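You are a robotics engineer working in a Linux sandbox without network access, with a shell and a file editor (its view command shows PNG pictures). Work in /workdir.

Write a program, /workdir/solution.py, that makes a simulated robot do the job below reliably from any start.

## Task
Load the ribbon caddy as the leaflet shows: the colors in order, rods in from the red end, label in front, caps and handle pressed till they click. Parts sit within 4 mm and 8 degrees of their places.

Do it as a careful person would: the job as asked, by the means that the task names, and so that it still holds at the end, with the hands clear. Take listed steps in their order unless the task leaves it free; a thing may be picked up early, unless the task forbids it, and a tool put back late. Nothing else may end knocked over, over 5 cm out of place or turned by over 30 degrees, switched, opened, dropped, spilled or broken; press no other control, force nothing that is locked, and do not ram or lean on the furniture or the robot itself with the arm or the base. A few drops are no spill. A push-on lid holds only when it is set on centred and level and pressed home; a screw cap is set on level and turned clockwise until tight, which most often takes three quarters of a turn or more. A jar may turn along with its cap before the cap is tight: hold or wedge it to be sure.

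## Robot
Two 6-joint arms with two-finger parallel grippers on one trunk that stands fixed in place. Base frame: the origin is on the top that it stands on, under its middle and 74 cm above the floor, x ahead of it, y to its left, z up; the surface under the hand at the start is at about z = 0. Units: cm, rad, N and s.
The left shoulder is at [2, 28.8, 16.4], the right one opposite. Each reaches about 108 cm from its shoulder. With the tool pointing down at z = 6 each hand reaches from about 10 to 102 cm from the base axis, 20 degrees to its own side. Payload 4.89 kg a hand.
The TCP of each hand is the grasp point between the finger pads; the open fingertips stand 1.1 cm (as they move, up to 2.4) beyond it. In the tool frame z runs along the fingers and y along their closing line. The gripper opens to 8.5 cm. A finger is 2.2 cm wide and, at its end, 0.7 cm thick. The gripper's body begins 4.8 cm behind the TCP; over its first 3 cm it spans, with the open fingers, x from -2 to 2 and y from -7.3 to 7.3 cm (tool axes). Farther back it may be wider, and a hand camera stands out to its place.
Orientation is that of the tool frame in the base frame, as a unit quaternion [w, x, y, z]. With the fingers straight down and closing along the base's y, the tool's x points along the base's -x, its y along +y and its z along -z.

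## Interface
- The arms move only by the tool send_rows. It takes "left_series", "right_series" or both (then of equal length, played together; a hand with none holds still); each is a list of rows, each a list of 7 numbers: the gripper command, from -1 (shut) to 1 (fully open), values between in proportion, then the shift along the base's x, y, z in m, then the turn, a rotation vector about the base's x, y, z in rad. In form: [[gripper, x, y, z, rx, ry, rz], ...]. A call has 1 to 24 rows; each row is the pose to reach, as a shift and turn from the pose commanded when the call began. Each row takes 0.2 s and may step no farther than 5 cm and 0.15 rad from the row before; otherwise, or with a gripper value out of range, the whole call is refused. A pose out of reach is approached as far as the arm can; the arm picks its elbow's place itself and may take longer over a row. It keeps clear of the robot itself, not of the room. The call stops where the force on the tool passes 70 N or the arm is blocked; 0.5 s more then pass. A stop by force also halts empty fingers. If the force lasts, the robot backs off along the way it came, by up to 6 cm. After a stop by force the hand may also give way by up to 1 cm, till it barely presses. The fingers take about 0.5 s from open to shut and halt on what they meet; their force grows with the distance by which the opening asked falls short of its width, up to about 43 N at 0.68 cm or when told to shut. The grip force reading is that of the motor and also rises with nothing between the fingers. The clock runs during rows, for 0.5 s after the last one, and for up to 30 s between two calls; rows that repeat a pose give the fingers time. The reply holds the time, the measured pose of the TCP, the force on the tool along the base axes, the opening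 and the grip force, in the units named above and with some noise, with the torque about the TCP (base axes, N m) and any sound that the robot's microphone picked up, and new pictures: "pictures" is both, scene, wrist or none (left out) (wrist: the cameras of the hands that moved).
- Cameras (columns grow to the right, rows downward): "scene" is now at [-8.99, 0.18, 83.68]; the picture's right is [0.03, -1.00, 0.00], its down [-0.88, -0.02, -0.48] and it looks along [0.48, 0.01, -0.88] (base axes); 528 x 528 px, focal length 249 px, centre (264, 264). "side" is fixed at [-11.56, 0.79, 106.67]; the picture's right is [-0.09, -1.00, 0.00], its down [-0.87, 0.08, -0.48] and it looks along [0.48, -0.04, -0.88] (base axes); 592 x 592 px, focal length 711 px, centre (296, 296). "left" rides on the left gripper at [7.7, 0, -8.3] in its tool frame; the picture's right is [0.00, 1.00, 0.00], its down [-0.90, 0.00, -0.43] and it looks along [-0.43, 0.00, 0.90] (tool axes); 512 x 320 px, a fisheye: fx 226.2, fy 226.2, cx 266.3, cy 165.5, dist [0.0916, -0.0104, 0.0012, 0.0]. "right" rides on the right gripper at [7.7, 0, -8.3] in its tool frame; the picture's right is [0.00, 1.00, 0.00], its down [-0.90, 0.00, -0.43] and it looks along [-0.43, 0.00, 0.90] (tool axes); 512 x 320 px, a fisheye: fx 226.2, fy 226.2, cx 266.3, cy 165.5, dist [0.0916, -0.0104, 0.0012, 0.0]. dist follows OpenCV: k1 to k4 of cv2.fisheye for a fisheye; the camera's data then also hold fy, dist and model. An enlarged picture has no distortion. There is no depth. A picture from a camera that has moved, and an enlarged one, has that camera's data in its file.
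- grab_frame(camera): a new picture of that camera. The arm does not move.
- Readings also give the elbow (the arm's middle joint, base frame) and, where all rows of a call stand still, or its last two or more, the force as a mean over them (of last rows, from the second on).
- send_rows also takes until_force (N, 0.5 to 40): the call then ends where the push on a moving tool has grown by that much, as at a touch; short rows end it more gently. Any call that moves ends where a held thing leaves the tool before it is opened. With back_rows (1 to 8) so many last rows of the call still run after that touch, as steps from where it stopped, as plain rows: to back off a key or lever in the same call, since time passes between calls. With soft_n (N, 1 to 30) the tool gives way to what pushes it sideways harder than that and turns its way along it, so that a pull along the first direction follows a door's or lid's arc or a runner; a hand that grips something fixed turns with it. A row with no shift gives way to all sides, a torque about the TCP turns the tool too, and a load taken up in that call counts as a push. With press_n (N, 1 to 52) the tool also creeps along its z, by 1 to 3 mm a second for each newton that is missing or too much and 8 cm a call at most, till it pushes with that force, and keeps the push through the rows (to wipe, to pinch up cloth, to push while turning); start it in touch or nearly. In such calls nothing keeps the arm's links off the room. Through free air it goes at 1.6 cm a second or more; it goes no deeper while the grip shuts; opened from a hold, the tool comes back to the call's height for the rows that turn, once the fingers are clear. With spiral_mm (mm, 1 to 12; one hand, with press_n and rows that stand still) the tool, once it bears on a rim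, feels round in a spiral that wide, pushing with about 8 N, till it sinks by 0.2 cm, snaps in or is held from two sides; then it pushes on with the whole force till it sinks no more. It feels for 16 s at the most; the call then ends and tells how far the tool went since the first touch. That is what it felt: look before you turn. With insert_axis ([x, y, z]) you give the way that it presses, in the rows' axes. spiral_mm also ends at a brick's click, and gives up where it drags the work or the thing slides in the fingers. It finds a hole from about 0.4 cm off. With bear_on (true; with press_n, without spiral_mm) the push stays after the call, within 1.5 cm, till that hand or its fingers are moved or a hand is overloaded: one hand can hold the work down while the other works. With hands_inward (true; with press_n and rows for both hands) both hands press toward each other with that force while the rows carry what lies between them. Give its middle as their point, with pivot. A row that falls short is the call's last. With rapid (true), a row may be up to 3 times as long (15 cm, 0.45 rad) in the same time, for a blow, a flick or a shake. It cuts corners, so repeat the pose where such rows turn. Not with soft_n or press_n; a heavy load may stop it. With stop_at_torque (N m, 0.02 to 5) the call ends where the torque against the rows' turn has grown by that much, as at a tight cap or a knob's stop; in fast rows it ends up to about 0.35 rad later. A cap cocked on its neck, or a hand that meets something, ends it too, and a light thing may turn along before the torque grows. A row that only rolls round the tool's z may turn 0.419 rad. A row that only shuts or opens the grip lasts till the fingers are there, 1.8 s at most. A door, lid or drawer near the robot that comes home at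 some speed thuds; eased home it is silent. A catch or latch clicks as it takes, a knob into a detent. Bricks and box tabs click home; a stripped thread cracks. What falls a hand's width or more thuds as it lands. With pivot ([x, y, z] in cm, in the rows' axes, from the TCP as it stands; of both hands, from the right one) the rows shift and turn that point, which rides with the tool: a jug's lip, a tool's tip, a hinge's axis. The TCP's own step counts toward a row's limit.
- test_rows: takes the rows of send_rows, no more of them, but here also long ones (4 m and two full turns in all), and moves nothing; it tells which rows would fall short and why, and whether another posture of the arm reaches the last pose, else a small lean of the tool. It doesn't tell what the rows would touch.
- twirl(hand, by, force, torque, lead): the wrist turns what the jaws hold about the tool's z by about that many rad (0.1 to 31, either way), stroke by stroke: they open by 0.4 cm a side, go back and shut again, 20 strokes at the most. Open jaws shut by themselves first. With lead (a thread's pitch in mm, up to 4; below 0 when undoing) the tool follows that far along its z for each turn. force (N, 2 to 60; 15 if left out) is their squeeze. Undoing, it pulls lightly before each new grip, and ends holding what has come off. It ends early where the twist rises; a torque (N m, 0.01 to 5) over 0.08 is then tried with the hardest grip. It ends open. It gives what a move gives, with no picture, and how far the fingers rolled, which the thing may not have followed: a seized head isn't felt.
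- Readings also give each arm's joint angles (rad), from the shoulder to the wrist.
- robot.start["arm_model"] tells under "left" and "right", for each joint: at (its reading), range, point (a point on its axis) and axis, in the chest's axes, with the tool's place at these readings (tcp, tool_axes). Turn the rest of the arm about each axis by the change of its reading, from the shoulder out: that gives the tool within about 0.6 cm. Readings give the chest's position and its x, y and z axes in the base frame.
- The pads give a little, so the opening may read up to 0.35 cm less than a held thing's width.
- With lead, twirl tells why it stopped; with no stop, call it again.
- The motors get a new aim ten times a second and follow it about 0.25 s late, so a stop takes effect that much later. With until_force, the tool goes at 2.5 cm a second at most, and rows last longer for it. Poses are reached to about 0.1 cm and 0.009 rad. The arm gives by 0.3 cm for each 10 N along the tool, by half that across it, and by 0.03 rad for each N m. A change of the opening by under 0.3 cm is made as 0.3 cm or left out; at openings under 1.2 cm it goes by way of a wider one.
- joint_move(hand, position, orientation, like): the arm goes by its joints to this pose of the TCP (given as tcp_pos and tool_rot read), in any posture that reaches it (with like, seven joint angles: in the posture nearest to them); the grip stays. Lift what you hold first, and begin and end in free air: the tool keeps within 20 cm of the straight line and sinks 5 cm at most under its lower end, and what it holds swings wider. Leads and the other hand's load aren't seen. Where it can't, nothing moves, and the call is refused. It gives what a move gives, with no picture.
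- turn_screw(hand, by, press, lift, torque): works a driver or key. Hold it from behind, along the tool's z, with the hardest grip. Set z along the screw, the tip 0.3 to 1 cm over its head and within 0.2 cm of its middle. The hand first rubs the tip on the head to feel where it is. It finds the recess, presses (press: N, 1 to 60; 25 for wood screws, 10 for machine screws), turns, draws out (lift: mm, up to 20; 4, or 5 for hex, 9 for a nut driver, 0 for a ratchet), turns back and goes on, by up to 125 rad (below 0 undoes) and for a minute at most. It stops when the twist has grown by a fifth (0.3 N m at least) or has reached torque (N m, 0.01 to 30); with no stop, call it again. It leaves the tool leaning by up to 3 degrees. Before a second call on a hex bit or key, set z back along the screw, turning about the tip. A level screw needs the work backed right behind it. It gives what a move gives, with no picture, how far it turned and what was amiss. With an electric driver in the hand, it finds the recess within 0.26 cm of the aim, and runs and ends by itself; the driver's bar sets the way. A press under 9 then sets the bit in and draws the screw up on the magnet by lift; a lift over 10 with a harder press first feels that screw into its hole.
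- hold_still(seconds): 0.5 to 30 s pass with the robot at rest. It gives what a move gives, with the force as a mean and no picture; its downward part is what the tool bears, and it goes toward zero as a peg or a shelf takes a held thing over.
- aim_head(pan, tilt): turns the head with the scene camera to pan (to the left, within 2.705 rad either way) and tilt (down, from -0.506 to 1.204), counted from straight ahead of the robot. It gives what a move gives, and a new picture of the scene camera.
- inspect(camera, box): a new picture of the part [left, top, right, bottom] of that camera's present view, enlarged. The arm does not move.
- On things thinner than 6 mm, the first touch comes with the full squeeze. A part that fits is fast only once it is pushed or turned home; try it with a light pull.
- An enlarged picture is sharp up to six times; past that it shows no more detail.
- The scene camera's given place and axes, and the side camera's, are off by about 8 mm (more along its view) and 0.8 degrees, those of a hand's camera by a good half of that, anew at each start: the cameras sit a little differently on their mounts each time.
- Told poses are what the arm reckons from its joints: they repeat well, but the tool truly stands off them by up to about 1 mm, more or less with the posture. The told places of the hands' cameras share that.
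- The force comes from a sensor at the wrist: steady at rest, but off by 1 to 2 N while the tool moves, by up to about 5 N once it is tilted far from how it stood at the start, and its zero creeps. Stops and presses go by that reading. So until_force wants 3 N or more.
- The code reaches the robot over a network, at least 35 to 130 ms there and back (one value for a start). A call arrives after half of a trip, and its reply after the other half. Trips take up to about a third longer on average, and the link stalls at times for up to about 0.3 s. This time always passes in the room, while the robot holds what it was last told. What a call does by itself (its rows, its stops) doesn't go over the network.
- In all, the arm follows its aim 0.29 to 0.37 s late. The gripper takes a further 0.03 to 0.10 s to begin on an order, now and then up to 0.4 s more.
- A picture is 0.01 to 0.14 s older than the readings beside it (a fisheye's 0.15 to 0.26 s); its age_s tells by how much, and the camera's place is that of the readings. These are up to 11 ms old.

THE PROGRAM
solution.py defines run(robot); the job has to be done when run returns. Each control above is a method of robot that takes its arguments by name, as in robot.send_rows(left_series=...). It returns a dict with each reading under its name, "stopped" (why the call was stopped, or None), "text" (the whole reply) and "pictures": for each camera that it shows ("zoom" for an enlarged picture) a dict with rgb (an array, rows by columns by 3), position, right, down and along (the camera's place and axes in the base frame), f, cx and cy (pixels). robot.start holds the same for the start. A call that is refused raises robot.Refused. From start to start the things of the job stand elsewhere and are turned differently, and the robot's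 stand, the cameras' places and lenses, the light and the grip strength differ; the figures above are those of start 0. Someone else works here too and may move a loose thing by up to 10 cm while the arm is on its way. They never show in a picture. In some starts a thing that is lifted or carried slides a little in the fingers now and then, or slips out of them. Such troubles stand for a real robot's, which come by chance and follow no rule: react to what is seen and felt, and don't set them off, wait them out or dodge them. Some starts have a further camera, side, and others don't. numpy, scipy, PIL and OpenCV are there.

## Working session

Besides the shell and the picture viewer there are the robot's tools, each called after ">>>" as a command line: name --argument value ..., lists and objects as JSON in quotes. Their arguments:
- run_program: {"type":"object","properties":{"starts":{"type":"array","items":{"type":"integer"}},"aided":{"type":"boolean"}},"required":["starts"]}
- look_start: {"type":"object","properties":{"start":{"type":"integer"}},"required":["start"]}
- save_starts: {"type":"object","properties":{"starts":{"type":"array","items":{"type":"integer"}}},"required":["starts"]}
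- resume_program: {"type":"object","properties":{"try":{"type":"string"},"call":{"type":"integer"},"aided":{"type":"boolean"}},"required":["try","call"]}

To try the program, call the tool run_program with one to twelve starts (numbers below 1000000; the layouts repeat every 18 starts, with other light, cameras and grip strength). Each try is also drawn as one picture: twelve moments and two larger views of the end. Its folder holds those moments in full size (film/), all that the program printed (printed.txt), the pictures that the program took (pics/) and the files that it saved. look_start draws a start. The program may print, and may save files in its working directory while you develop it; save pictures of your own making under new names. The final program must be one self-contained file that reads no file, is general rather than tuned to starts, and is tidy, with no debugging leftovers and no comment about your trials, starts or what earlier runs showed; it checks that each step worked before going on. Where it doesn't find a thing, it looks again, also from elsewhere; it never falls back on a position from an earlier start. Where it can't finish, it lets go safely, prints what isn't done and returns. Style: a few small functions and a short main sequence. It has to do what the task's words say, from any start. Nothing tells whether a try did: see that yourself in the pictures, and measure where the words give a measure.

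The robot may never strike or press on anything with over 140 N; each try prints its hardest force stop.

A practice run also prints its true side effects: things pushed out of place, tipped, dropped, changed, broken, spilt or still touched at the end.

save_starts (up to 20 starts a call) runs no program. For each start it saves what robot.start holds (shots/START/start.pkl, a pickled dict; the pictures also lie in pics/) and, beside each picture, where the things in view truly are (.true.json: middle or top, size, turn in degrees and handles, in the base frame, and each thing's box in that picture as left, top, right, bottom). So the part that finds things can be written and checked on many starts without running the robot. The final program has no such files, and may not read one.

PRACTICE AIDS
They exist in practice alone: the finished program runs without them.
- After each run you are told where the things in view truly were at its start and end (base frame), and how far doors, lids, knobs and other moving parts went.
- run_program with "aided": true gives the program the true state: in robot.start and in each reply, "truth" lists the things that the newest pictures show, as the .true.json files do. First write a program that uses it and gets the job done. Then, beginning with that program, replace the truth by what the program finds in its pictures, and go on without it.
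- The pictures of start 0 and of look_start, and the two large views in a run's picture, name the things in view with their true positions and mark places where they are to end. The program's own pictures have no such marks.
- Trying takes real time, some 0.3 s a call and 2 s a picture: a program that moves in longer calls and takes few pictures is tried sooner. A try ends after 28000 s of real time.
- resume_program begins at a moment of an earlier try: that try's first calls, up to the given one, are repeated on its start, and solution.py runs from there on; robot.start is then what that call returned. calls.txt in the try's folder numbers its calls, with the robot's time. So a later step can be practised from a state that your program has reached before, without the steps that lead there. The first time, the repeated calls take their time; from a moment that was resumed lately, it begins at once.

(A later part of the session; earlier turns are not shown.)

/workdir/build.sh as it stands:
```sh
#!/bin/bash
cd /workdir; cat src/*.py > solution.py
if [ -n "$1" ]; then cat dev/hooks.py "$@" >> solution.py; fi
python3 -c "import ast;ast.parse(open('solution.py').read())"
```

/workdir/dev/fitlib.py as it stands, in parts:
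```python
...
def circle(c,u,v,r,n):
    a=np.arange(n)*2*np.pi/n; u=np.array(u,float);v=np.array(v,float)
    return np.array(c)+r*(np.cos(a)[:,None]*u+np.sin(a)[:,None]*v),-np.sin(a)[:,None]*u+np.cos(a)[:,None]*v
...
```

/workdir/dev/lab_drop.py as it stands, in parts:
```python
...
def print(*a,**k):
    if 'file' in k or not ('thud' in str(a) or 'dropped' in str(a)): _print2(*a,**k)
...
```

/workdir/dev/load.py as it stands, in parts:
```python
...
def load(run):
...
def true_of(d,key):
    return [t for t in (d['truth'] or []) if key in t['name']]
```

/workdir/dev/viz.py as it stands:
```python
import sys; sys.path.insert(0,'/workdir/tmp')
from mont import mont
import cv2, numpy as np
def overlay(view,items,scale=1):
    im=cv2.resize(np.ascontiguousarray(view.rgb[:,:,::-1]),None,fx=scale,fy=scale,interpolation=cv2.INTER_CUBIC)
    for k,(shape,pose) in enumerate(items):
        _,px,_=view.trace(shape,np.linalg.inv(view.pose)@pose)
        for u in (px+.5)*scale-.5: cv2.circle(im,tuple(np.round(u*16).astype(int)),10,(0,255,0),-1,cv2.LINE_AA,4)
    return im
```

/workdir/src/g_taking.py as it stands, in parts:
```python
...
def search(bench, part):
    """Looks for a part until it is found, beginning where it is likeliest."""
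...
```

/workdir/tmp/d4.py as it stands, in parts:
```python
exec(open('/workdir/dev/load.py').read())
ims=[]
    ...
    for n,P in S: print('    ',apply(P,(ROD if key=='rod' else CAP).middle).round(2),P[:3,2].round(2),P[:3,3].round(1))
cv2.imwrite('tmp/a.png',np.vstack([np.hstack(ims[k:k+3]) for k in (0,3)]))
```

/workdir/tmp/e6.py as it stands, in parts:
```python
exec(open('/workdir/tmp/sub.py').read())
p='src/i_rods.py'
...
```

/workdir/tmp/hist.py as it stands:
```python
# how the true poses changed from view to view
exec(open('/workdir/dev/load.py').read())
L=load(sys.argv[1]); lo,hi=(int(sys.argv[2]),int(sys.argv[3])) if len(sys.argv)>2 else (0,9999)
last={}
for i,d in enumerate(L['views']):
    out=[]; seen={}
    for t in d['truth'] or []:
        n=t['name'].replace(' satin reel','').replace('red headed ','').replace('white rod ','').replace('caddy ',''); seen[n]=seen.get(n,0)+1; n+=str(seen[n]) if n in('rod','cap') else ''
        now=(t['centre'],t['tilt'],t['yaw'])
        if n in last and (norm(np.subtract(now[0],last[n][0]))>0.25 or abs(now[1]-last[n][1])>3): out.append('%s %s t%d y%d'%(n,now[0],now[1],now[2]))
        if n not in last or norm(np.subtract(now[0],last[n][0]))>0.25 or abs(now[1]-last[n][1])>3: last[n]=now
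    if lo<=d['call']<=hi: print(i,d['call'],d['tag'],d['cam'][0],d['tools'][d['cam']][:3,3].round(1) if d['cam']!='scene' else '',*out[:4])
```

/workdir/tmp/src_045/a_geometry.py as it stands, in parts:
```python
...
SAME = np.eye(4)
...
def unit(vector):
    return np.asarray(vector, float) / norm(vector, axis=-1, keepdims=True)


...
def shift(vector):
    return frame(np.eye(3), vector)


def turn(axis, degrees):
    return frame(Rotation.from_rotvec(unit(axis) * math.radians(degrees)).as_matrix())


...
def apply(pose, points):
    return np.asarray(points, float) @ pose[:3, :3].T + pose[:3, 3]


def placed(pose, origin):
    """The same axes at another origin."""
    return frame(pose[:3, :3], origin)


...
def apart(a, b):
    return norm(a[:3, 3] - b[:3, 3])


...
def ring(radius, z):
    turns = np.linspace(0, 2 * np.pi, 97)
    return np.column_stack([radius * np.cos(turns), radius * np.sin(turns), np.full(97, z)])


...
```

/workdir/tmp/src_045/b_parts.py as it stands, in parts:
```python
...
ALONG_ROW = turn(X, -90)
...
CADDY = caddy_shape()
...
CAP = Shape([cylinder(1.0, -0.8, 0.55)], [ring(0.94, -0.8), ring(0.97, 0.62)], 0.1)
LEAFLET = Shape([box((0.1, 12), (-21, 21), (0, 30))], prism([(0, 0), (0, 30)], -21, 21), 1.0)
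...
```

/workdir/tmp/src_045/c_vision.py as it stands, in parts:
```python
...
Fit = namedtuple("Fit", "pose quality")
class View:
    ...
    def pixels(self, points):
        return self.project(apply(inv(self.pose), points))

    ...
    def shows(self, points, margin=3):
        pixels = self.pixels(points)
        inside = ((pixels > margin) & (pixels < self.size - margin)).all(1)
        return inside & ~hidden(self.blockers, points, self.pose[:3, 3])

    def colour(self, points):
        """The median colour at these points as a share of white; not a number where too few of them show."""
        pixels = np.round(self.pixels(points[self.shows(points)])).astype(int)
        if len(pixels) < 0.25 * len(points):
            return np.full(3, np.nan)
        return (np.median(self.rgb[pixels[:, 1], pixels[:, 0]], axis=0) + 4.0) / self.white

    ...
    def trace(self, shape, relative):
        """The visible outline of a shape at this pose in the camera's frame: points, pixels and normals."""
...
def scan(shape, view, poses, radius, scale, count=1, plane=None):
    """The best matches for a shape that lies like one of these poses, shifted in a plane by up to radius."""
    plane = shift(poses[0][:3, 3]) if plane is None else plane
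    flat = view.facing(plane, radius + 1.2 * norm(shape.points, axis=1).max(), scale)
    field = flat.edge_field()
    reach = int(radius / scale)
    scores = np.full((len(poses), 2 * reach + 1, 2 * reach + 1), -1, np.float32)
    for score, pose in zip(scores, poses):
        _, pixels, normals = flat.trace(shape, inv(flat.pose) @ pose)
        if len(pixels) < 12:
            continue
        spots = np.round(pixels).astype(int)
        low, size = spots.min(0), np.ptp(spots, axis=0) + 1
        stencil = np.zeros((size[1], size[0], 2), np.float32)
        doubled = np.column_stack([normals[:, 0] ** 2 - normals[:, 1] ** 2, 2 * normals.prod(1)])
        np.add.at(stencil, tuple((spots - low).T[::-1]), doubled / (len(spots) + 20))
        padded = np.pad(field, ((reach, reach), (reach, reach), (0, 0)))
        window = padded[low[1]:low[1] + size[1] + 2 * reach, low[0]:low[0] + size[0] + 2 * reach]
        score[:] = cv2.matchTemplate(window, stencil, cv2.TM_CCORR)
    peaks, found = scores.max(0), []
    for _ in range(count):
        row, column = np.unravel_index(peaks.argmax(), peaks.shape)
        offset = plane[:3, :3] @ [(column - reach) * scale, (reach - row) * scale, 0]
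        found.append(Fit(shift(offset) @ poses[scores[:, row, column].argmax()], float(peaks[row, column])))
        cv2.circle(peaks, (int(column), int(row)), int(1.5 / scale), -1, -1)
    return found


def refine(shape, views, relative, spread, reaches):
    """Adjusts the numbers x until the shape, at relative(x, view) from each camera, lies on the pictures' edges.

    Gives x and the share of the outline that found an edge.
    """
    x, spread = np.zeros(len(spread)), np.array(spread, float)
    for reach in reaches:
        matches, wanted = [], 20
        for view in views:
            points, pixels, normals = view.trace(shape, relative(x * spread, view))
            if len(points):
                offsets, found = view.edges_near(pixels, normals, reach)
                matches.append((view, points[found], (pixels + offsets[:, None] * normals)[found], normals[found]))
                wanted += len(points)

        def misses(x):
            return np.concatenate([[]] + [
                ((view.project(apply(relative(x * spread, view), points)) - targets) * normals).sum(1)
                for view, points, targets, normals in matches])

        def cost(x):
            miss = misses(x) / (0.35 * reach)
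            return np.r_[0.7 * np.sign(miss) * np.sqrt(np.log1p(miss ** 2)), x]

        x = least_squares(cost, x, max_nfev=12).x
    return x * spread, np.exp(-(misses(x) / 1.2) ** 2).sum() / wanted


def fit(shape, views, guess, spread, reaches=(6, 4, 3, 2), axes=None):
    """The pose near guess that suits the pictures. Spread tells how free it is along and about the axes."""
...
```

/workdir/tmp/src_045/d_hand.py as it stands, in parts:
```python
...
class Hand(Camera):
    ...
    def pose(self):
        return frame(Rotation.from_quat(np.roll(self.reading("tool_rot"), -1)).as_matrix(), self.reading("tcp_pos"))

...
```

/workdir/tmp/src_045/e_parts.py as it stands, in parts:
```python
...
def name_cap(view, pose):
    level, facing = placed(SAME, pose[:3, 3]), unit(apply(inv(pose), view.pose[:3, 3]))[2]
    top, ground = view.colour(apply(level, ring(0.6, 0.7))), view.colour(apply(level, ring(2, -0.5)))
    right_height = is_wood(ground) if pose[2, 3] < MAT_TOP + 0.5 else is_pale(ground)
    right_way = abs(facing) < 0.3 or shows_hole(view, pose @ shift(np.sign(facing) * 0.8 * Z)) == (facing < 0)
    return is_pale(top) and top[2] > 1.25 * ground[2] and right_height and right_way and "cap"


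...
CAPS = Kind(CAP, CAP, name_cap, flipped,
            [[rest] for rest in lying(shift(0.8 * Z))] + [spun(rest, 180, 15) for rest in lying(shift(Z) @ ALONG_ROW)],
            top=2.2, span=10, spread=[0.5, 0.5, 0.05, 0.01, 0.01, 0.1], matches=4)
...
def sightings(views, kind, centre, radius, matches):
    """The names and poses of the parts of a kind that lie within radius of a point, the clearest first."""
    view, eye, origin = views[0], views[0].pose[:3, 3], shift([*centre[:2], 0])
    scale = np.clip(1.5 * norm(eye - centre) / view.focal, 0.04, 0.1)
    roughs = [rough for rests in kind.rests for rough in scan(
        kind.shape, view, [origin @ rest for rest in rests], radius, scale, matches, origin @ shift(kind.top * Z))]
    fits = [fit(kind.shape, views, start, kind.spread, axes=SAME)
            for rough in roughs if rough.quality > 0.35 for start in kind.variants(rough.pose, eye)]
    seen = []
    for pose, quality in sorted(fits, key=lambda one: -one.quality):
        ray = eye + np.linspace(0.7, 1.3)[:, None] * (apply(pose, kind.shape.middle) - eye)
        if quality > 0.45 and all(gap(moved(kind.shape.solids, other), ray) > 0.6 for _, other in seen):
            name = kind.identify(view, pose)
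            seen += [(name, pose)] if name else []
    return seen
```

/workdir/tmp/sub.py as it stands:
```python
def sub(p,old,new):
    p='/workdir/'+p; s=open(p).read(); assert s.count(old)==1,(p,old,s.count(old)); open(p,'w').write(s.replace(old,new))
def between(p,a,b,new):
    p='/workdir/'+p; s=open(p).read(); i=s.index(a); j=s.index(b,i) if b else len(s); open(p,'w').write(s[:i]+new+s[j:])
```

```bash
cd /workdir; cut -c1-130 runs/047_start240/trace.txt; python3 tmp/hist.py 047_start240 | cut -c1-140 | head -60
```

```text
[485] == cap1 call 485 t 913
[488] caddy 0.82 [-0.01 -0.01 -0.  ] 0.01
[545] Trying again: the cap is nowhere to be seen.
[552] caddy 0.80 [0.03 0.01 0.  ] -0.01
[557] caddy 0.80 [-0.02  0.02  0.  ] 0.01
[575] push left take left 0.00 F [ 1.  -0.1  2.3]
[577] shut left 1.6 37.0
[581] push left set_down left 0.98 F [ 0.3 -0.2  3.2]
[630] push left take left -0.03 F [ 1.2 -1.  -2. ]
[632] shut left 1.88 37.2
[636] push left set_down left 0.92 F [ 1.2 -1.1 -0.5]
[646] push left take left -0.04 F [0.8 0.7 1.6]
[648] shut left 1.93 36.9
[653] push left set_down left 0.97 F [1.9 0.8 2.7]
[663] push left take left 0.00 F [ 1.  -1.4 -1.6]
[665] shut left 1.93 36.8
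[669] push right brace left -0.00 F [-1.1 -1.6 -2.8]
[672] locate ROD_STUB 0.43 [-0.02  0.    0.02]
[674] load cap moved [-0.02 -0.02  0.08]
[676] push left feel_in left 0.01 F [0.2 1.5 1.2]
[682]   [682] sound [('heard', 'snap')]
[690] == end call 690 t 1174
0 488 regard l [35.8 12.5 23.1]
1 491 regard l [25.  28.4 24.9]
2 494 regard l [24.  30.5 25. ]
3 497 regard l [16.9 30.5 23.4]
4 500 regard r [22.9 12.4 24.9]
5 503 regard l [31.9 47.4 23.3]
6 506 regard l [44.  30.4 25. ]
7 509 regard r [45.  12.4 24.9]
8 512 regard l [44.1 47.4 24.9]
9 515 regard r [23.8 -5.5 24.8]
10 518 regard l [27.2 62.4 25. ]
11 521 regard r [16.6 -5.5 23.4]
12 524 regard l [59.1 44.3 25. ]
13 527 regard l [44.2 62.4 24.9]
14 530 regard r [43.8 -5.6 24.8]
15 533 regard r [ 23.7 -22.5  24.9]
16 536 regard r [ 43.8 -22.6  24.9]
17 539 regard r [ 58.7 -19.7  24.9]
18 542 regard r [ 26.7 -37.6  24.9]
19 545 regard r [ 43.7 -37.6  24.9]
20 552 regard r [35.8 12.4 23. ]
21 557 regard l [35.9 12.4 23.1]
22 560 regard l [25.  28.4 24.9]
23 563 examine l [31.6 30.1  7.9]
24 566 regard l [26.  28.4 25. ]
25 569 regard l [24.1 30.5 25. ]
26 572 examine l [32.4 29.6  8. ]
27 610 examine l [26.4 29.4  7.9] cap1 [26.5, 36.6, 1.8] t90 y179
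28 643 examine l [43.5 42.4  9. ] cap1 [43.7, 36.6, 1.8] t90 y-179
29 660 examine l [43.5 29.9  8.1] cap1 [43.5, 36.5, 1.6] t0 y-15
30 672 slip_on l [30.7 27.8  8.4] cap1 [30.7, 26.0, 7.2] t90 y0
31 674 sight_cap l [30.7 27.3  5.8] cap1 [30.7, 25.4, 4.5] t90 y-1
```

```bash
cd /workdir && cat > tmp/d9.py <<'EOF'
exec(open('/workdir/dev/load.py').read())
L=load('047_start240'); V=L['views']; ims=[]
for i in (1,2,3,22,23,24,25,26):
    d=V[i]; v=d['view']; T=[t for t in true_of(d,'rod cap') if t['centre'][2]<3]
    c=np.array(T[0]['centre']) if T else np.array([25.5,28.3,1.8]); px=v.pixels(c).astype(int); r=int(v.focal*3/norm(v.pose[:3,3]-c))
    im=cv2.getRectSubPix(np.ascontiguousarray(d['rgb'][:,:,::-1]),(2*r,2*r),tuple(map(float,px))); im=cv2.resize(im,(300,300)); cv2.putText(im,str(i),(4,16),0,.5,(0,255,0),1); ims.append(im)
    rad=12 if d['tag']=='regard' else 1.7
    S=sightings([v],CAPS,d['point'],rad,4 if rad>2 else 1)
    print(i,d['point'],[(t['centre'],t['tilt'],t['yaw']) for t in T],[(P[:3,3].round(2),P[:3,2].round(2)) for n,P in S])
    P=shift([25.45,28.42,1.8])@turn(Z,12)@ALONG_ROW
    for Q in (P,P@turn(X,180)):
        f=fit(CAP,[v],Q,CAPS.spread,axes=SAME); level=placed(SAME,f.pose[:3,3]); facing=unit(apply(inv(f.pose), v.pose[:3, 3]))[2]
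        print('     q %.2f'%f.quality,f.pose[:3,3].round(2),f.pose[:3,2].round(2),name_cap(v,f.pose),'facing %.2f'%facing,v.colour(apply(level, ring(0.6, 0.7))), v.colour(apply(level, ring(2, -0.5))))
cv2.imwrite('tmp/a.png',np.vstack([np.hstack(ims[k:k+4]) for k in (0,4)]))
EOF
python3 tmp/d9.py
```

```text
1 [24.466 28.475  2.   ] [([25.5, 28.3, 1.8], 90, -168.0)] []
     q 0.60 [25.45 28.41  1.81] [-0.21  0.98 -0.  ] cap facing 0.04 [1.038 1.032 1.015] [0.721 0.717 0.695]
     q 0.57 [25.48 28.24  1.8 ] [ 0.2  -0.98 -0.  ] cap facing -0.05 [1.055 1.05  1.034] [0.721 0.717 0.702]
2 [23.488 30.475  2.048] [([25.5, 28.3, 1.8], 90, -168.0)] []
     q 0.58 [25.48 28.27  1.8 ] [-0.21  0.98 -0.  ] cap facing 0.11 [1.005 1.003 0.991] [0.694 0.688 0.665]
     q 0.57 [25.51 28.11  1.8 ] [ 0.2  -0.98  0.  ] cap facing -0.12 [1.022 1.015 0.997] [0.699 0.694 0.671]
3 [ 8.488 30.55   2.049] [([25.5, 28.3, 1.8], 90, -168.0)] []
     q 0.50 [25.49 28.25  1.8 ] [-0.15  0.99 -0.  ] cap facing 0.11 [1.066 1.073 1.071] [0.765 0.758 0.732]
     q 0.55 [25.5  28.19  1.8 ] [ 0.23 -0.97 -0.  ] cap facing -0.15 [1.066 1.067 1.065] [0.765 0.758 0.732]
22 [24.466 28.475  2.   ] [([25.5, 28.3, 1.8], 90, -168.0)] [(array([25.44, 28.39,  1.6 ]), array([0., 0., 1.]))]
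     q 0.59 [25.44 28.44  1.81] [-0.2   0.98 -0.  ] cap facing 0.04 [1.093 1.09  1.071] [0.765 0.758 0.738]
     q 0.59 [25.47 28.27  1.81] [ 0.2  -0.98  0.  ] cap facing -0.05 [1.115 1.108 1.095] [0.77  0.758 0.738]
23 [25.436 28.393  1.511] [([25.5, 28.3, 1.8], 90, -168.0)] []
     q 0.47 [25.47 28.44  1.8 ] [-0.19  0.98  0.02] cap facing 0.03 [0.891 0.88  0.868] [0.634 0.624 0.603]
     q 0.19 [25.48 28.41  1.8 ] [ 0.2  -0.98 -0.  ] cap facing -0.01 [0.891 0.886 0.868] [0.634 0.624 0.603]
24 [25.436 28.393  2.   ] [([25.5, 28.3, 1.8], 90, -168.0)] []
     q 0.61 [25.45 28.42  1.81] [-0.21  0.98  0.  ] cap facing 0.04 [1.016 1.026 1.022] [0.721 0.711 0.689]
     q 0.58 [25.49 28.25  1.8 ] [ 0.2  -0.98 -0.  ] cap facing -0.04 [1.049 1.05  1.034] [0.721 0.711 0.695]
25 [23.491 30.497  2.048] [([25.5, 28.3, 1.8], 90, -168.0)] [(array([25.47, 28.31,  1.8 ]), array([-0.19,  0.98, -0.  ]))]
     q 0.59 [25.47 28.31  1.8 ] [-0.19  0.98 -0.  ] cap facing 0.11 [0.956 0.95  0.935] [0.656 0.647 0.628]
     q 0.57 [25.5  28.15  1.81] [ 0.18 -0.98 -0.  ] cap facing -0.12 [0.962 0.962 0.948] [0.656 0.647 0.628]
26 [25.489 28.218  1.802] [([25.5, 28.3, 1.8], 90, -168.0)] [(array([25.51, 28.25,  1.8 ]), array([-0.21,  0.98, -0.01]))]
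     q 0.34 [25.47 28.41  1.79] [-0.21  0.98 -0.  ] cap facing -0.04 [1.022 1.009 0.997] [0.727 0.717 0.695]
     q 0.16 [25.47 28.43  1.8 ] [ 0.2  -0.98 -0.  ] cap facing 0.03 [1.022 1.009 0.991] [0.721 0.717 0.695]
```

View /workdir/tmp/a.png

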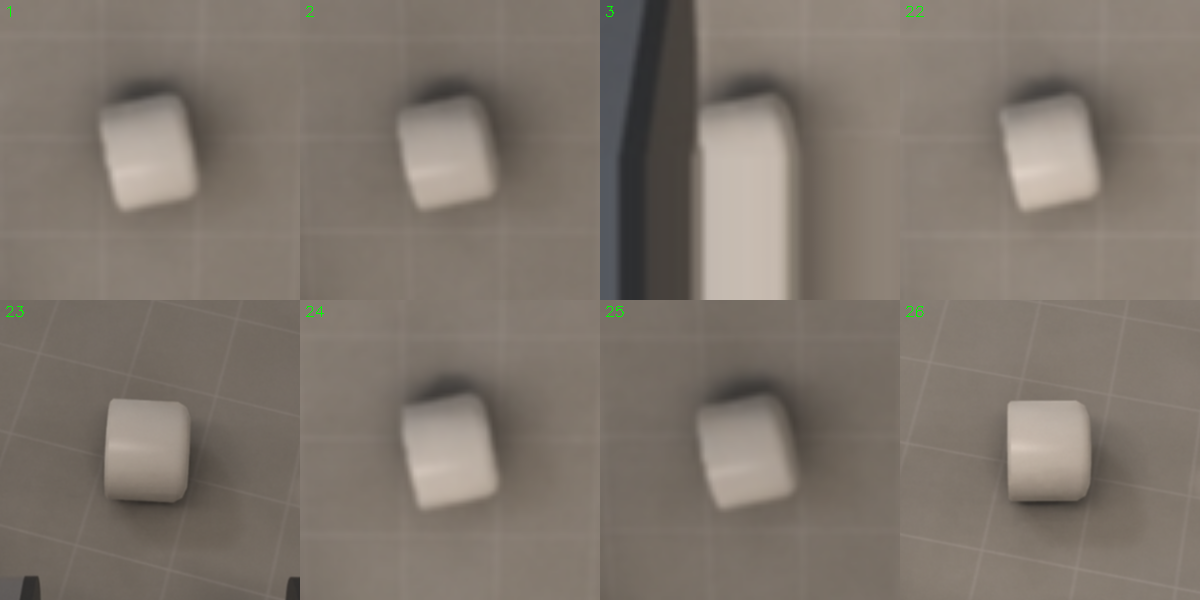

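```bash
cd /workdir && cat > tmp/d9.py <<'EOF'
exec(open('/workdir/dev/load.py').read())
L=load('047_start240'); V=L['views']; kind=CAPS
for i in (1,2,22,23,24,25):
    d=V[i]; view=d['view']; centre=d['point']; eye=view.pose[:3,3]; origin=shift([*centre[:2],0]); radius,matches=(12,4) if d['tag']=='regard' else (1.7,1)
    scale = np.clip(1.5 * norm(eye - centre) / view.focal, 0.04, 0.1); print(i,'scale',scale)
    for k,rests in enumerate(kind.rests):
        R=scan(kind.shape, view, [origin @ rest for rest in rests], radius, scale, matches, origin @ shift(kind.top * Z))
        for r in R:
            if norm(r.pose[:2,3]-[25.5,28.3])<1.5:
                F=[fit(kind.shape,[view],s,kind.spread,axes=SAME) for s in kind.variants(r.pose,eye)]
                print('   fam',k,'rank',[x is r for x in R].index(True),'%.2f'%r.quality,r.pose[:3,3].round(2),r.pose[:3,2].round(2),['%.2f %s'%(f.quality,name_cap(view,f.pose)) for f in F])
        print('   fam',k,['%.2f'%r.quality for r in R])
EOF
python3 tmp/d9.py
```

```text
1 scale 0.1
   fam 0 rank 0 0.63 [25.47 28.17  1.6 ] [0. 0. 1.] ['0.36 cap', '0.48 False']
   fam 0 ['0.63', '0.51', '0.50', '0.45']
   fam 1 rank 0 0.65 [25.77 28.27  0.8 ] [0. 0. 1.] ['0.42 False', '0.48 False']
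   fam 1 ['0.65', '0.51', '0.50', '0.45']
   fam 2 ['0.66', '0.63', '0.62', '0.60']
   fam 3 ['0.67', '0.66', '0.65', '0.63']
2 scale 0.1
   fam 0 rank 0 0.66 [25.49 28.17  1.6 ] [0. 0. 1.] ['0.36 cap', '0.43 False']
   fam 0 ['0.66', '0.50', '0.45', '0.41']
   fam 1 rank 0 0.67 [25.79 28.17  0.8 ] [0. 0. 1.] ['0.36 False', '0.44 False']
   fam 1 ['0.67', '0.51', '0.46', '0.42']
   fam 2 ['0.63', '0.61', '0.61', '0.57']
   fam 3 ['0.64', '0.61', '0.61', '0.60']
22 scale 0.1
   fam 0 rank 0 0.65 [25.57 28.27  1.6 ] [0. 0. 1.] ['0.49 cap', '0.46 False']
   fam 0 ['0.65', '0.50', '0.50', '0.45']
   fam 1 rank 0 0.66 [25.77 28.27  0.8 ] [0. 0. 1.] ['0.46 False', '0.46 False']
   fam 1 ['0.66', '0.50', '0.49', '0.45']
   fam 2 ['0.65', '0.61', '0.60', '0.57']
   fam 3 ['0.65', '0.64', '0.61', '0.61']
23 scale 0.04
   fam 0 rank 0 0.43 [25.56 28.11  1.6 ] [0. 0. 1.] ['0.24 cap', '0.19 False']
   fam 0 ['0.43']
   fam 1 rank 0 0.44 [25.16 28.23  0.8 ] [0. 0. 1.] ['0.28 False', '0.28 False']
   fam 1 ['0.44']
   fam 2 rank 0 0.44 [25.48 28.31  1.8 ] [-0.26  0.97  0.  ] ['0.33 cap', '0.32 cap']
   fam 2 ['0.44']
   fam 3 rank 0 0.38 [25.12 28.31  1.  ] [-0.26  0.97  0.  ] ['0.41 False', '0.25 False']
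   fam 3 ['0.38']
24 scale 0.1
   fam 0 rank 0 0.64 [25.44 28.19  1.6 ] [0. 0. 1.] ['0.36 cap', '0.48 False']
   fam 0 ['0.64', '0.51', '0.50', '0.46']
   fam 1 rank 0 0.64 [25.64 28.19  0.8 ] [0. 0. 1.] ['0.38 False', '0.46 False']
   fam 1 ['0.64', '0.50', '0.50', '0.47']
   fam 2 ['0.66', '0.63', '0.61', '0.60']
   fam 3 ['0.67', '0.66', '0.64', '0.62']
25 scale 0.1
   fam 0 rank 0 0.66 [25.49 28.2   1.6 ] [0. 0. 1.] ['0.36 cap', '0.40 False']
   fam 0 ['0.66', '0.49', '0.43', '0.42']
   fam 1 rank 0 0.66 [25.69 28.2   0.8 ] [0. 0. 1.] ['0.35 False', '0.42 False']
   fam 1 ['0.66', '0.49', '0.44', '0.42']
   fam 2 rank 3 0.55 [25.49 28.4   1.8 ] [-0.26  0.97  0.  ] ['0.59 cap', '0.57 cap']
   fam 2 ['0.62', '0.61', '0.60', '0.55']
   fam 3 ['0.63', '0.62', '0.59', '0.56']
```

```bash
cd /workdir && cat tmp/ev_all.py; grep -n "scan(" src/*.py
```

```text
# sightings of one kind on all logged survey / examine views against the truth
exec(open('/workdir/dev/load.py').read())
import multiprocessing as mp
KIND={'reel':REELS,'cap':CAPS,'label':LABELS,'rod':RODS,'handle':HANDLES}; key=sys.argv[1]; tag=sys.argv[2]; kind=KIND[key]
def mine(t): 
    n=t['name']; return {'reel':'reel' in n,'cap':n.endswith('cap'),'label':'label' in n,'rod':'headed' in n,'handle':'handle' in n}[key]
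def one(run):
    L=load(run); out=[]; errs=[]
    for i,d in enumerate(L['views']):
        if d['tag']!=tag: continue
        if tag=='examine' and key not in d['step']: continue
        if tag=='regard' and (abs(d['point'][2]-2)>.3): continue
        T=[t for t in d['truth'] if mine(t)]; r,n=(12,kind.matches) if tag=='regard' else (1.7,1)
        S=sightings([d['view']],kind,d['point'],r,n); got=set()
        for name,P in S:
            m=apply(P,kind.shape.middle*(key=='rod')); j=min(range(len(T)),key=lambda j:norm(m-T[j]['centre'])) if T else None
            e=m-T[j]['centre'] if T else 99*X
            if norm(e[:2])>1.5 or name.split()[0] not in T[j]['name']: out.append('%s v%d FALSE %s %s'%(run,i,name,m.round(1)))
            else:
                got.add(j); errs.append(e)
                if norm(e)>(.4 if tag=='examine' else 1): out.append('%s v%d off %s %s at %s'%(run,i,name,e.round(2),T[j]['centre']))
        for j,t in enumerate(T):
            if j not in got and t['centre'][2]<2.85 and np.abs(np.subtract(t['centre'],d['point'])[:2]).max()<r-(3 if tag=='regard' else .2): out.append('%s v%d miss %s %s %s'%(run,i,t['name'],t['centre'],(t['centre']-d['point']).round(1)[:2]))
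    return out,errs
if __name__=='__main__':
    R=mp.Pool(2).map(one,sys.argv[3:]); E=np.array(sum((r[1] for r in R),[]))
    for l in sum((r[0] for r in R),[])[:30]: print(l)
    print(len(E),E.mean(0),E.std(0),np.abs(E).max(0))
src/c_vision.py:88:def scan(shape, view, poses, radius, scale, count=1, plane=None):
src/c_vision.py:160:    rough = scan(shape, view, [guess], radius, 0.04, plane=plane)[0].pose
src/e_parts.py:118:    roughs = [rough for rests in kind.rests for rough in scan(
src/f_bench.py:100:    rough = scan(CADDY, view, poses, radius, 0.2, plane=guess @ shift(5 * Z))[0].pose
src/f_bench.py:115:    rough = scan(LEAFLET, view, [guess], 15, 0.25, plane=guess @ shift(15 * Z) @ turn(Y, -90))[0].pose
src/g_taking.py:173:    starts = [guess, scan(shape, view, poses, 1.5, 0.05, plane=plane)[0].pose]
```

```bash
cd /workdir && cp -r src tmp/src_047 && cat > tmp/e1.py <<'EOF'
exec(open('/workdir/tmp/sub.py').read())
sub('src/c_vision.py','''def scan(shape, view, poses, radius, scale, count=1, plane=None):
    """The best matches for a shape that lies like one of these poses, shifted in a plane by up to radius."""
    plane = shift(poses[0][:3, 3]) if plane is None else plane
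''','''def scan(shape, view, poses, radius, scale, plane):
    """The matches for a shape that lies like one of these poses, shifted in a plane by up to radius; the best first."""
''')
between('src/c_vision.py','    peaks, found = scores.max(0), []','def refine','''    peaks = scores.max(0)
    for _ in range(50):
        row, column = np.unravel_index(peaks.argmax(), peaks.shape)
        offset = plane[:3, :3] @ [(column - reach) * scale, (reach - row) * scale, 0]
        yield Fit(shift(offset) @ poses[scores[:, row, column].argmax()], float(peaks[row, column]))
        cv2.circle(peaks, (int(column), int(row)), int(1.5 / scale), -1, -1)


''')
sub('src/c_vision.py','scan(shape, view, [guess], radius, 0.04, plane=plane)[0].pose','next(scan(shape, view, [guess], radius, 0.04, plane)).pose')
sub('src/f_bench.py','scan(CADDY, view, poses, radius, 0.2, plane=guess @ shift(5 * Z))[0].pose','next(scan(CADDY, view, poses, radius, 0.2, guess @ shift(5 * Z))).pose')
sub('src/f_bench.py','scan(LEAFLET, view, [guess], 15, 0.25, plane=guess @ shift(15 * Z) @ turn(Y, -90))[0].pose','next(scan(LEAFLET, view, [guess], 15, 0.25, guess @ shift(15 * Z) @ turn(Y, -90))).pose')
sub('src/g_taking.py','scan(shape, view, poses, 1.5, 0.05, plane=plane)[0].pose','next(scan(shape, view, poses, 1.5, 0.05, plane)).pose')
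between('src/e_parts.py','    roughs = [rough for rests','    seen = []','''    roughs = []
    for rests in kind.rests:
        found = scan(kind.shape, view, [origin @ rest for rest in rests], radius, scale, origin @ shift(kind.top * Z))
        shown = (pose for pose, quality in found if quality > 0.35 and view.shows(apply(pose, [kind.shape.middle]))[0])
        roughs += itertools.islice(shown, matches)
    fits = [fit(kind.shape, views, start, kind.spread, axes=SAME)
            for rough in roughs for start in kind.variants(rough, eye)]
''')
EOF
python3 tmp/e1.py; cat > tmp/cmp.py <<'EOF'
exec(open('/workdir/dev/load.py').read())
import multiprocessing as mp
OLD={}; exec(''.join(open(f).read() for f in sorted(glob.glob('/workdir/tmp/src_047/*.py'))),OLD)
def one(run):
    L=load(run); out=[]; n=0; V=L['views']
    for i,d in enumerate(V):
        st=d['step']; key='REELS' if 'reel' in st else 'RODS' if 'rod' in st else 'CAPS' if 'cap' in st else 'HANDLES' if 'handle' in st else 'LABELS'
        if d['tag']=='examine' and key not in('RODS','HANDLES'): keys=[key]; r=1.7
        elif d['tag']=='regard' and abs(d['point'][2]-2)<.3:
            r=12; keys=[key] if st!='stock' else ['RODS','HANDLES'] if V[i+1]['tag']=='survey' else ['REELS','CAPS','LABELS']
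        else: continue
        for key in keys:
            k=globals()[key]; vs=[d['view']]+([V[i+1]['view']] if k.long and i+1<len(V) and V[i+1]['tag']=='survey' else []); m=k.matches if r>2 else 1
            A=OLD['sightings'](vs,OLD[key],d['point'],r,m); B=sightings(vs,k,d['point'],r,m); n+=len(B)
            for tag,P,Q in (('lost',A,B),('new',B,A)):
                for name,p in P:
                    if not any(name==o and apart(p,q)<.3 and abs(p[:3,2]@q[:3,2])>.9 for o,q in Q): out.append('%s v%d %s %s %s %s z%s'%(run,i,d['tag'],tag,name,apply(inv(L['caddy']),apply(p,k.shape.middle)).round(1),p[:3,2].round(1)))
    return out,n
if __name__=='__main__':
    R=mp.Pool(2).map(one,sys.argv[1:])
    for l in sum((r[0] for r in R),[])[:60]: print(l)
    print(sum(r[1] for r in R))
EOF
time timeout 570 python3 tmp/cmp.py 047_start240 046_start240 046_start211 046_start213 046_start238 045_start200 042_start108 042_start109 042_start112 042_start113
```

```text
real	9m30.021s
user	0m0.623s
sys	0m0.063s
```

```bash
cd /workdir && pkill -f cmp.py; export OMP_NUM_THREADS=1 OPENBLAS_NUM_THREADS=1; sed -i 's/^OLD={};/cv2.setNumThreads(1); OLD={};/' tmp/cmp.py; time timeout 570 python3 tmp/cmp.py 047_start240 046_start211
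```

```text
047_start240 v1 regard new cap [-9.  15.8  1.8] z[-0.2  1.  -0. ]
047_start240 v2 regard new cap [-9.  15.7  1.7] z[ 0.2 -1.   0. ]
047_start240 v22 regard lost cap [-9.  15.9  1.5] z[0. 0. 1.]
047_start240 v22 regard new cap [-9.  15.9  1.8] z[-0.2  1.  -0. ]
047_start240 v24 regard new cap [-9.  15.8  1.8] z[-0.2  1.   0. ]
52
real	2m47.075s
user	3m35.025s
sys	0m1.510s
```

```bash
cd /workdir && export OMP_NUM_THREADS=1 OPENBLAS_NUM_THREADS=1; time python3 tmp/cmp.py 046_start240 046_start213 046_start238 045_start200 042_start108 042_start109 042_start112 042_start113 041_start100 041_start105
```

```text
Still running in the background as job /tmp/bash_jobs.1000/d849a376fc8a (pid 15736).
```

```bash
cd /workdir && cat /tmp/bash_jobs.1000/d849a376fc8a/stdout; ps aux | grep -c cmp.py; ps aux --sort=-%cpu | head -5 | cut -c1-160
```

```text
4
USER       PID %CPU %MEM    VSZ   RSS TTY      STAT START   TIME COMMAND
root     14054  0.7  0.0      0     0 ?        I    01:30   1:22 [kdamond.0]
```

```bash
cat /tmp/bash_jobs.1000/d849a376fc8a/stdout
```

```text
046_start240 v102 regard lost cap [-9.1 15.9  1.5] z[-0. -0.  1.]
046_start240 v102 regard new cap [-9.  15.7  1.8] z[ 0.2 -1.  -0. ]
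042_start112 v89 regard lost rod [-6.6 -9.6  6.9] z[0.  0.9 0.5]
430
```

```bash
cd /workdir && cat > tmp/e1.py <<'EOF'
exec(open('/workdir/tmp/sub.py').read())
sub('src/e_parts.py','''        shown = (pose for pose, quality in found if quality > 0.35 and view.shows(apply(pose, [kind.shape.middle]))[0])
''','''        shown = (pose for pose, quality in found
                 if quality > 0.35 and view.shows(apply(pose, kind.shape.points)).mean() > 0.3)
''')
EOF
python3 tmp/e1.py; export OMP_NUM_THREADS=1 OPENBLAS_NUM_THREADS=1; time timeout 575 python3 tmp/cmp.py 047_start240 042_start112
```

```text
047_start240 v1 regard new cap [-9.  15.8  1.8] z[-0.2  1.  -0. ]
047_start240 v2 regard new cap [-9.  15.7  1.7] z[ 0.2 -1.   0. ]
047_start240 v7 regard new cap [15.7 -1.9  1.7] z[ 0.  1. -0.]
047_start240 v22 regard lost cap [-9.  15.9  1.5] z[0. 0. 1.]
047_start240 v22 regard new cap [-9.  15.9  1.8] z[-0.2  1.  -0. ]
047_start240 v24 regard new cap [-9.  15.8  1.8] z[-0.2  1.   0. ]
54
real	3m53.808s
user	4m51.330s
sys	0m1.755s
```

```bash
cd /workdir && cat > tmp/e1.py <<'EOF'
exec(open('/workdir/tmp/sub.py').read())
sub('src/e_parts.py','''view.shows(apply(pose, kind.shape.points)).mean() > 0.3)''','''view.shows(apply(pose, [0 * Z, kind.shape.middle])).any())''')
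EOF
python3 tmp/e1.py; export OMP_NUM_THREADS=1 OPENBLAS_NUM_THREADS=1; time timeout 575 python3 tmp/cmp.py 047_start240 042_start112; sed -n 112,135p src/e_parts.py
```

```text
047_start240 v1 regard new cap [-9.  15.8  1.8] z[-0.2  1.  -0. ]
047_start240 v2 regard new cap [-9.  15.7  1.7] z[ 0.2 -1.   0. ]
047_start240 v22 regard lost cap [-9.  15.9  1.5] z[0. 0. 1.]
047_start240 v22 regard new cap [-9.  15.9  1.8] z[-0.2  1.  -0. ]
047_start240 v24 regard new cap [-9.  15.8  1.8] z[-0.2  1.   0. ]
53


def sightings(views, kind, centre, radius, matches):
    """The names and poses of the parts of a kind that lie within radius of a point, the clearest first."""
    view, eye, origin = views[0], views[0].pose[:3, 3], shift([*centre[:2], 0])
    scale = np.clip(1.5 * norm(eye - centre) / view.focal, 0.04, 0.1)
    roughs = []
    for rests in kind.rests:
        found = scan(kind.shape, view, [origin @ rest for rest in rests], radius, scale, origin @ shift(kind.top * Z))
        shown = (pose for pose, quality in found
                 if quality > 0.35 and view.shows(apply(pose, [0 * Z, kind.shape.middle])).any())
        roughs += itertools.islice(shown, matches)
    fits = [fit(kind.shape, views, start, kind.spread, axes=SAME)
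            for rough in roughs for start in kind.variants(rough, eye)]
    seen = []
    for pose, quality in sorted(fits, key=lambda one: -one.quality):
        ray = eye + np.linspace(0.7, 1.3)[:, None] * (apply(pose, kind.shape.middle) - eye)
        if quality > 0.45 and all(gap(moved(kind.shape.solids, other), ray) > 0.6 for _, other in seen):
            name = kind.identify(view, pose)
            seen += [(name, pose)] if name else []
    return seen


real	3m8.776s
user	4m0.023s
sys	0m1.417s
```

```bash
cd /workdir && python3 - <<'EOF'
import glob,re
n=0
for f in sorted(glob.glob('runs/0*/trace.txt')):
    run=f.split('/')[1]
    if run[:3] in('041','042','040','039'): continue
    Ls=open(f).read().split('\n'); step=''; shuts=[]
    n+= any('== label' in l for l in Ls)
    for l in Ls:
        if '==' in l: step=l.split('== ')[1].split(' call')[0]; shuts=[]
        m=re.search(r'shut (\w+) ([\d.]+)',l)
        if m: shuts.append(m.group(2))
        if 'left the tool' in l and 'Trying' not in l: print(run,step,shuts[-2:],re.search(r'row \d+',l).group(0))
print(n)
EOF
```

```text
034_start14 blue reel [] row 7
038_start40 pink reel ['5.0', '1.81'] row 5
038_start48 orange reel ['4.97', '1.8'] row 6
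038_start50 cap0 ['2.0'] row 21
038_start54 pink reel ['5.0', '1.81'] row 4
038_start54 handle ['1.59', '1.59'] row 5
045_start200 blue reel ['4.97'] row 9
045_start200 pink reel ['5.01'] row 21
046_start240 cap1 ['1.99'] row 21
046_start265 black reel ['5.0'] row 6
42
```

```bash
cd /workdir && ./build.sh; awk 'length>120' solution.py; ./build.sh dev/full.py; cp -r src tmp/src_048
```

```text
(no output)
```

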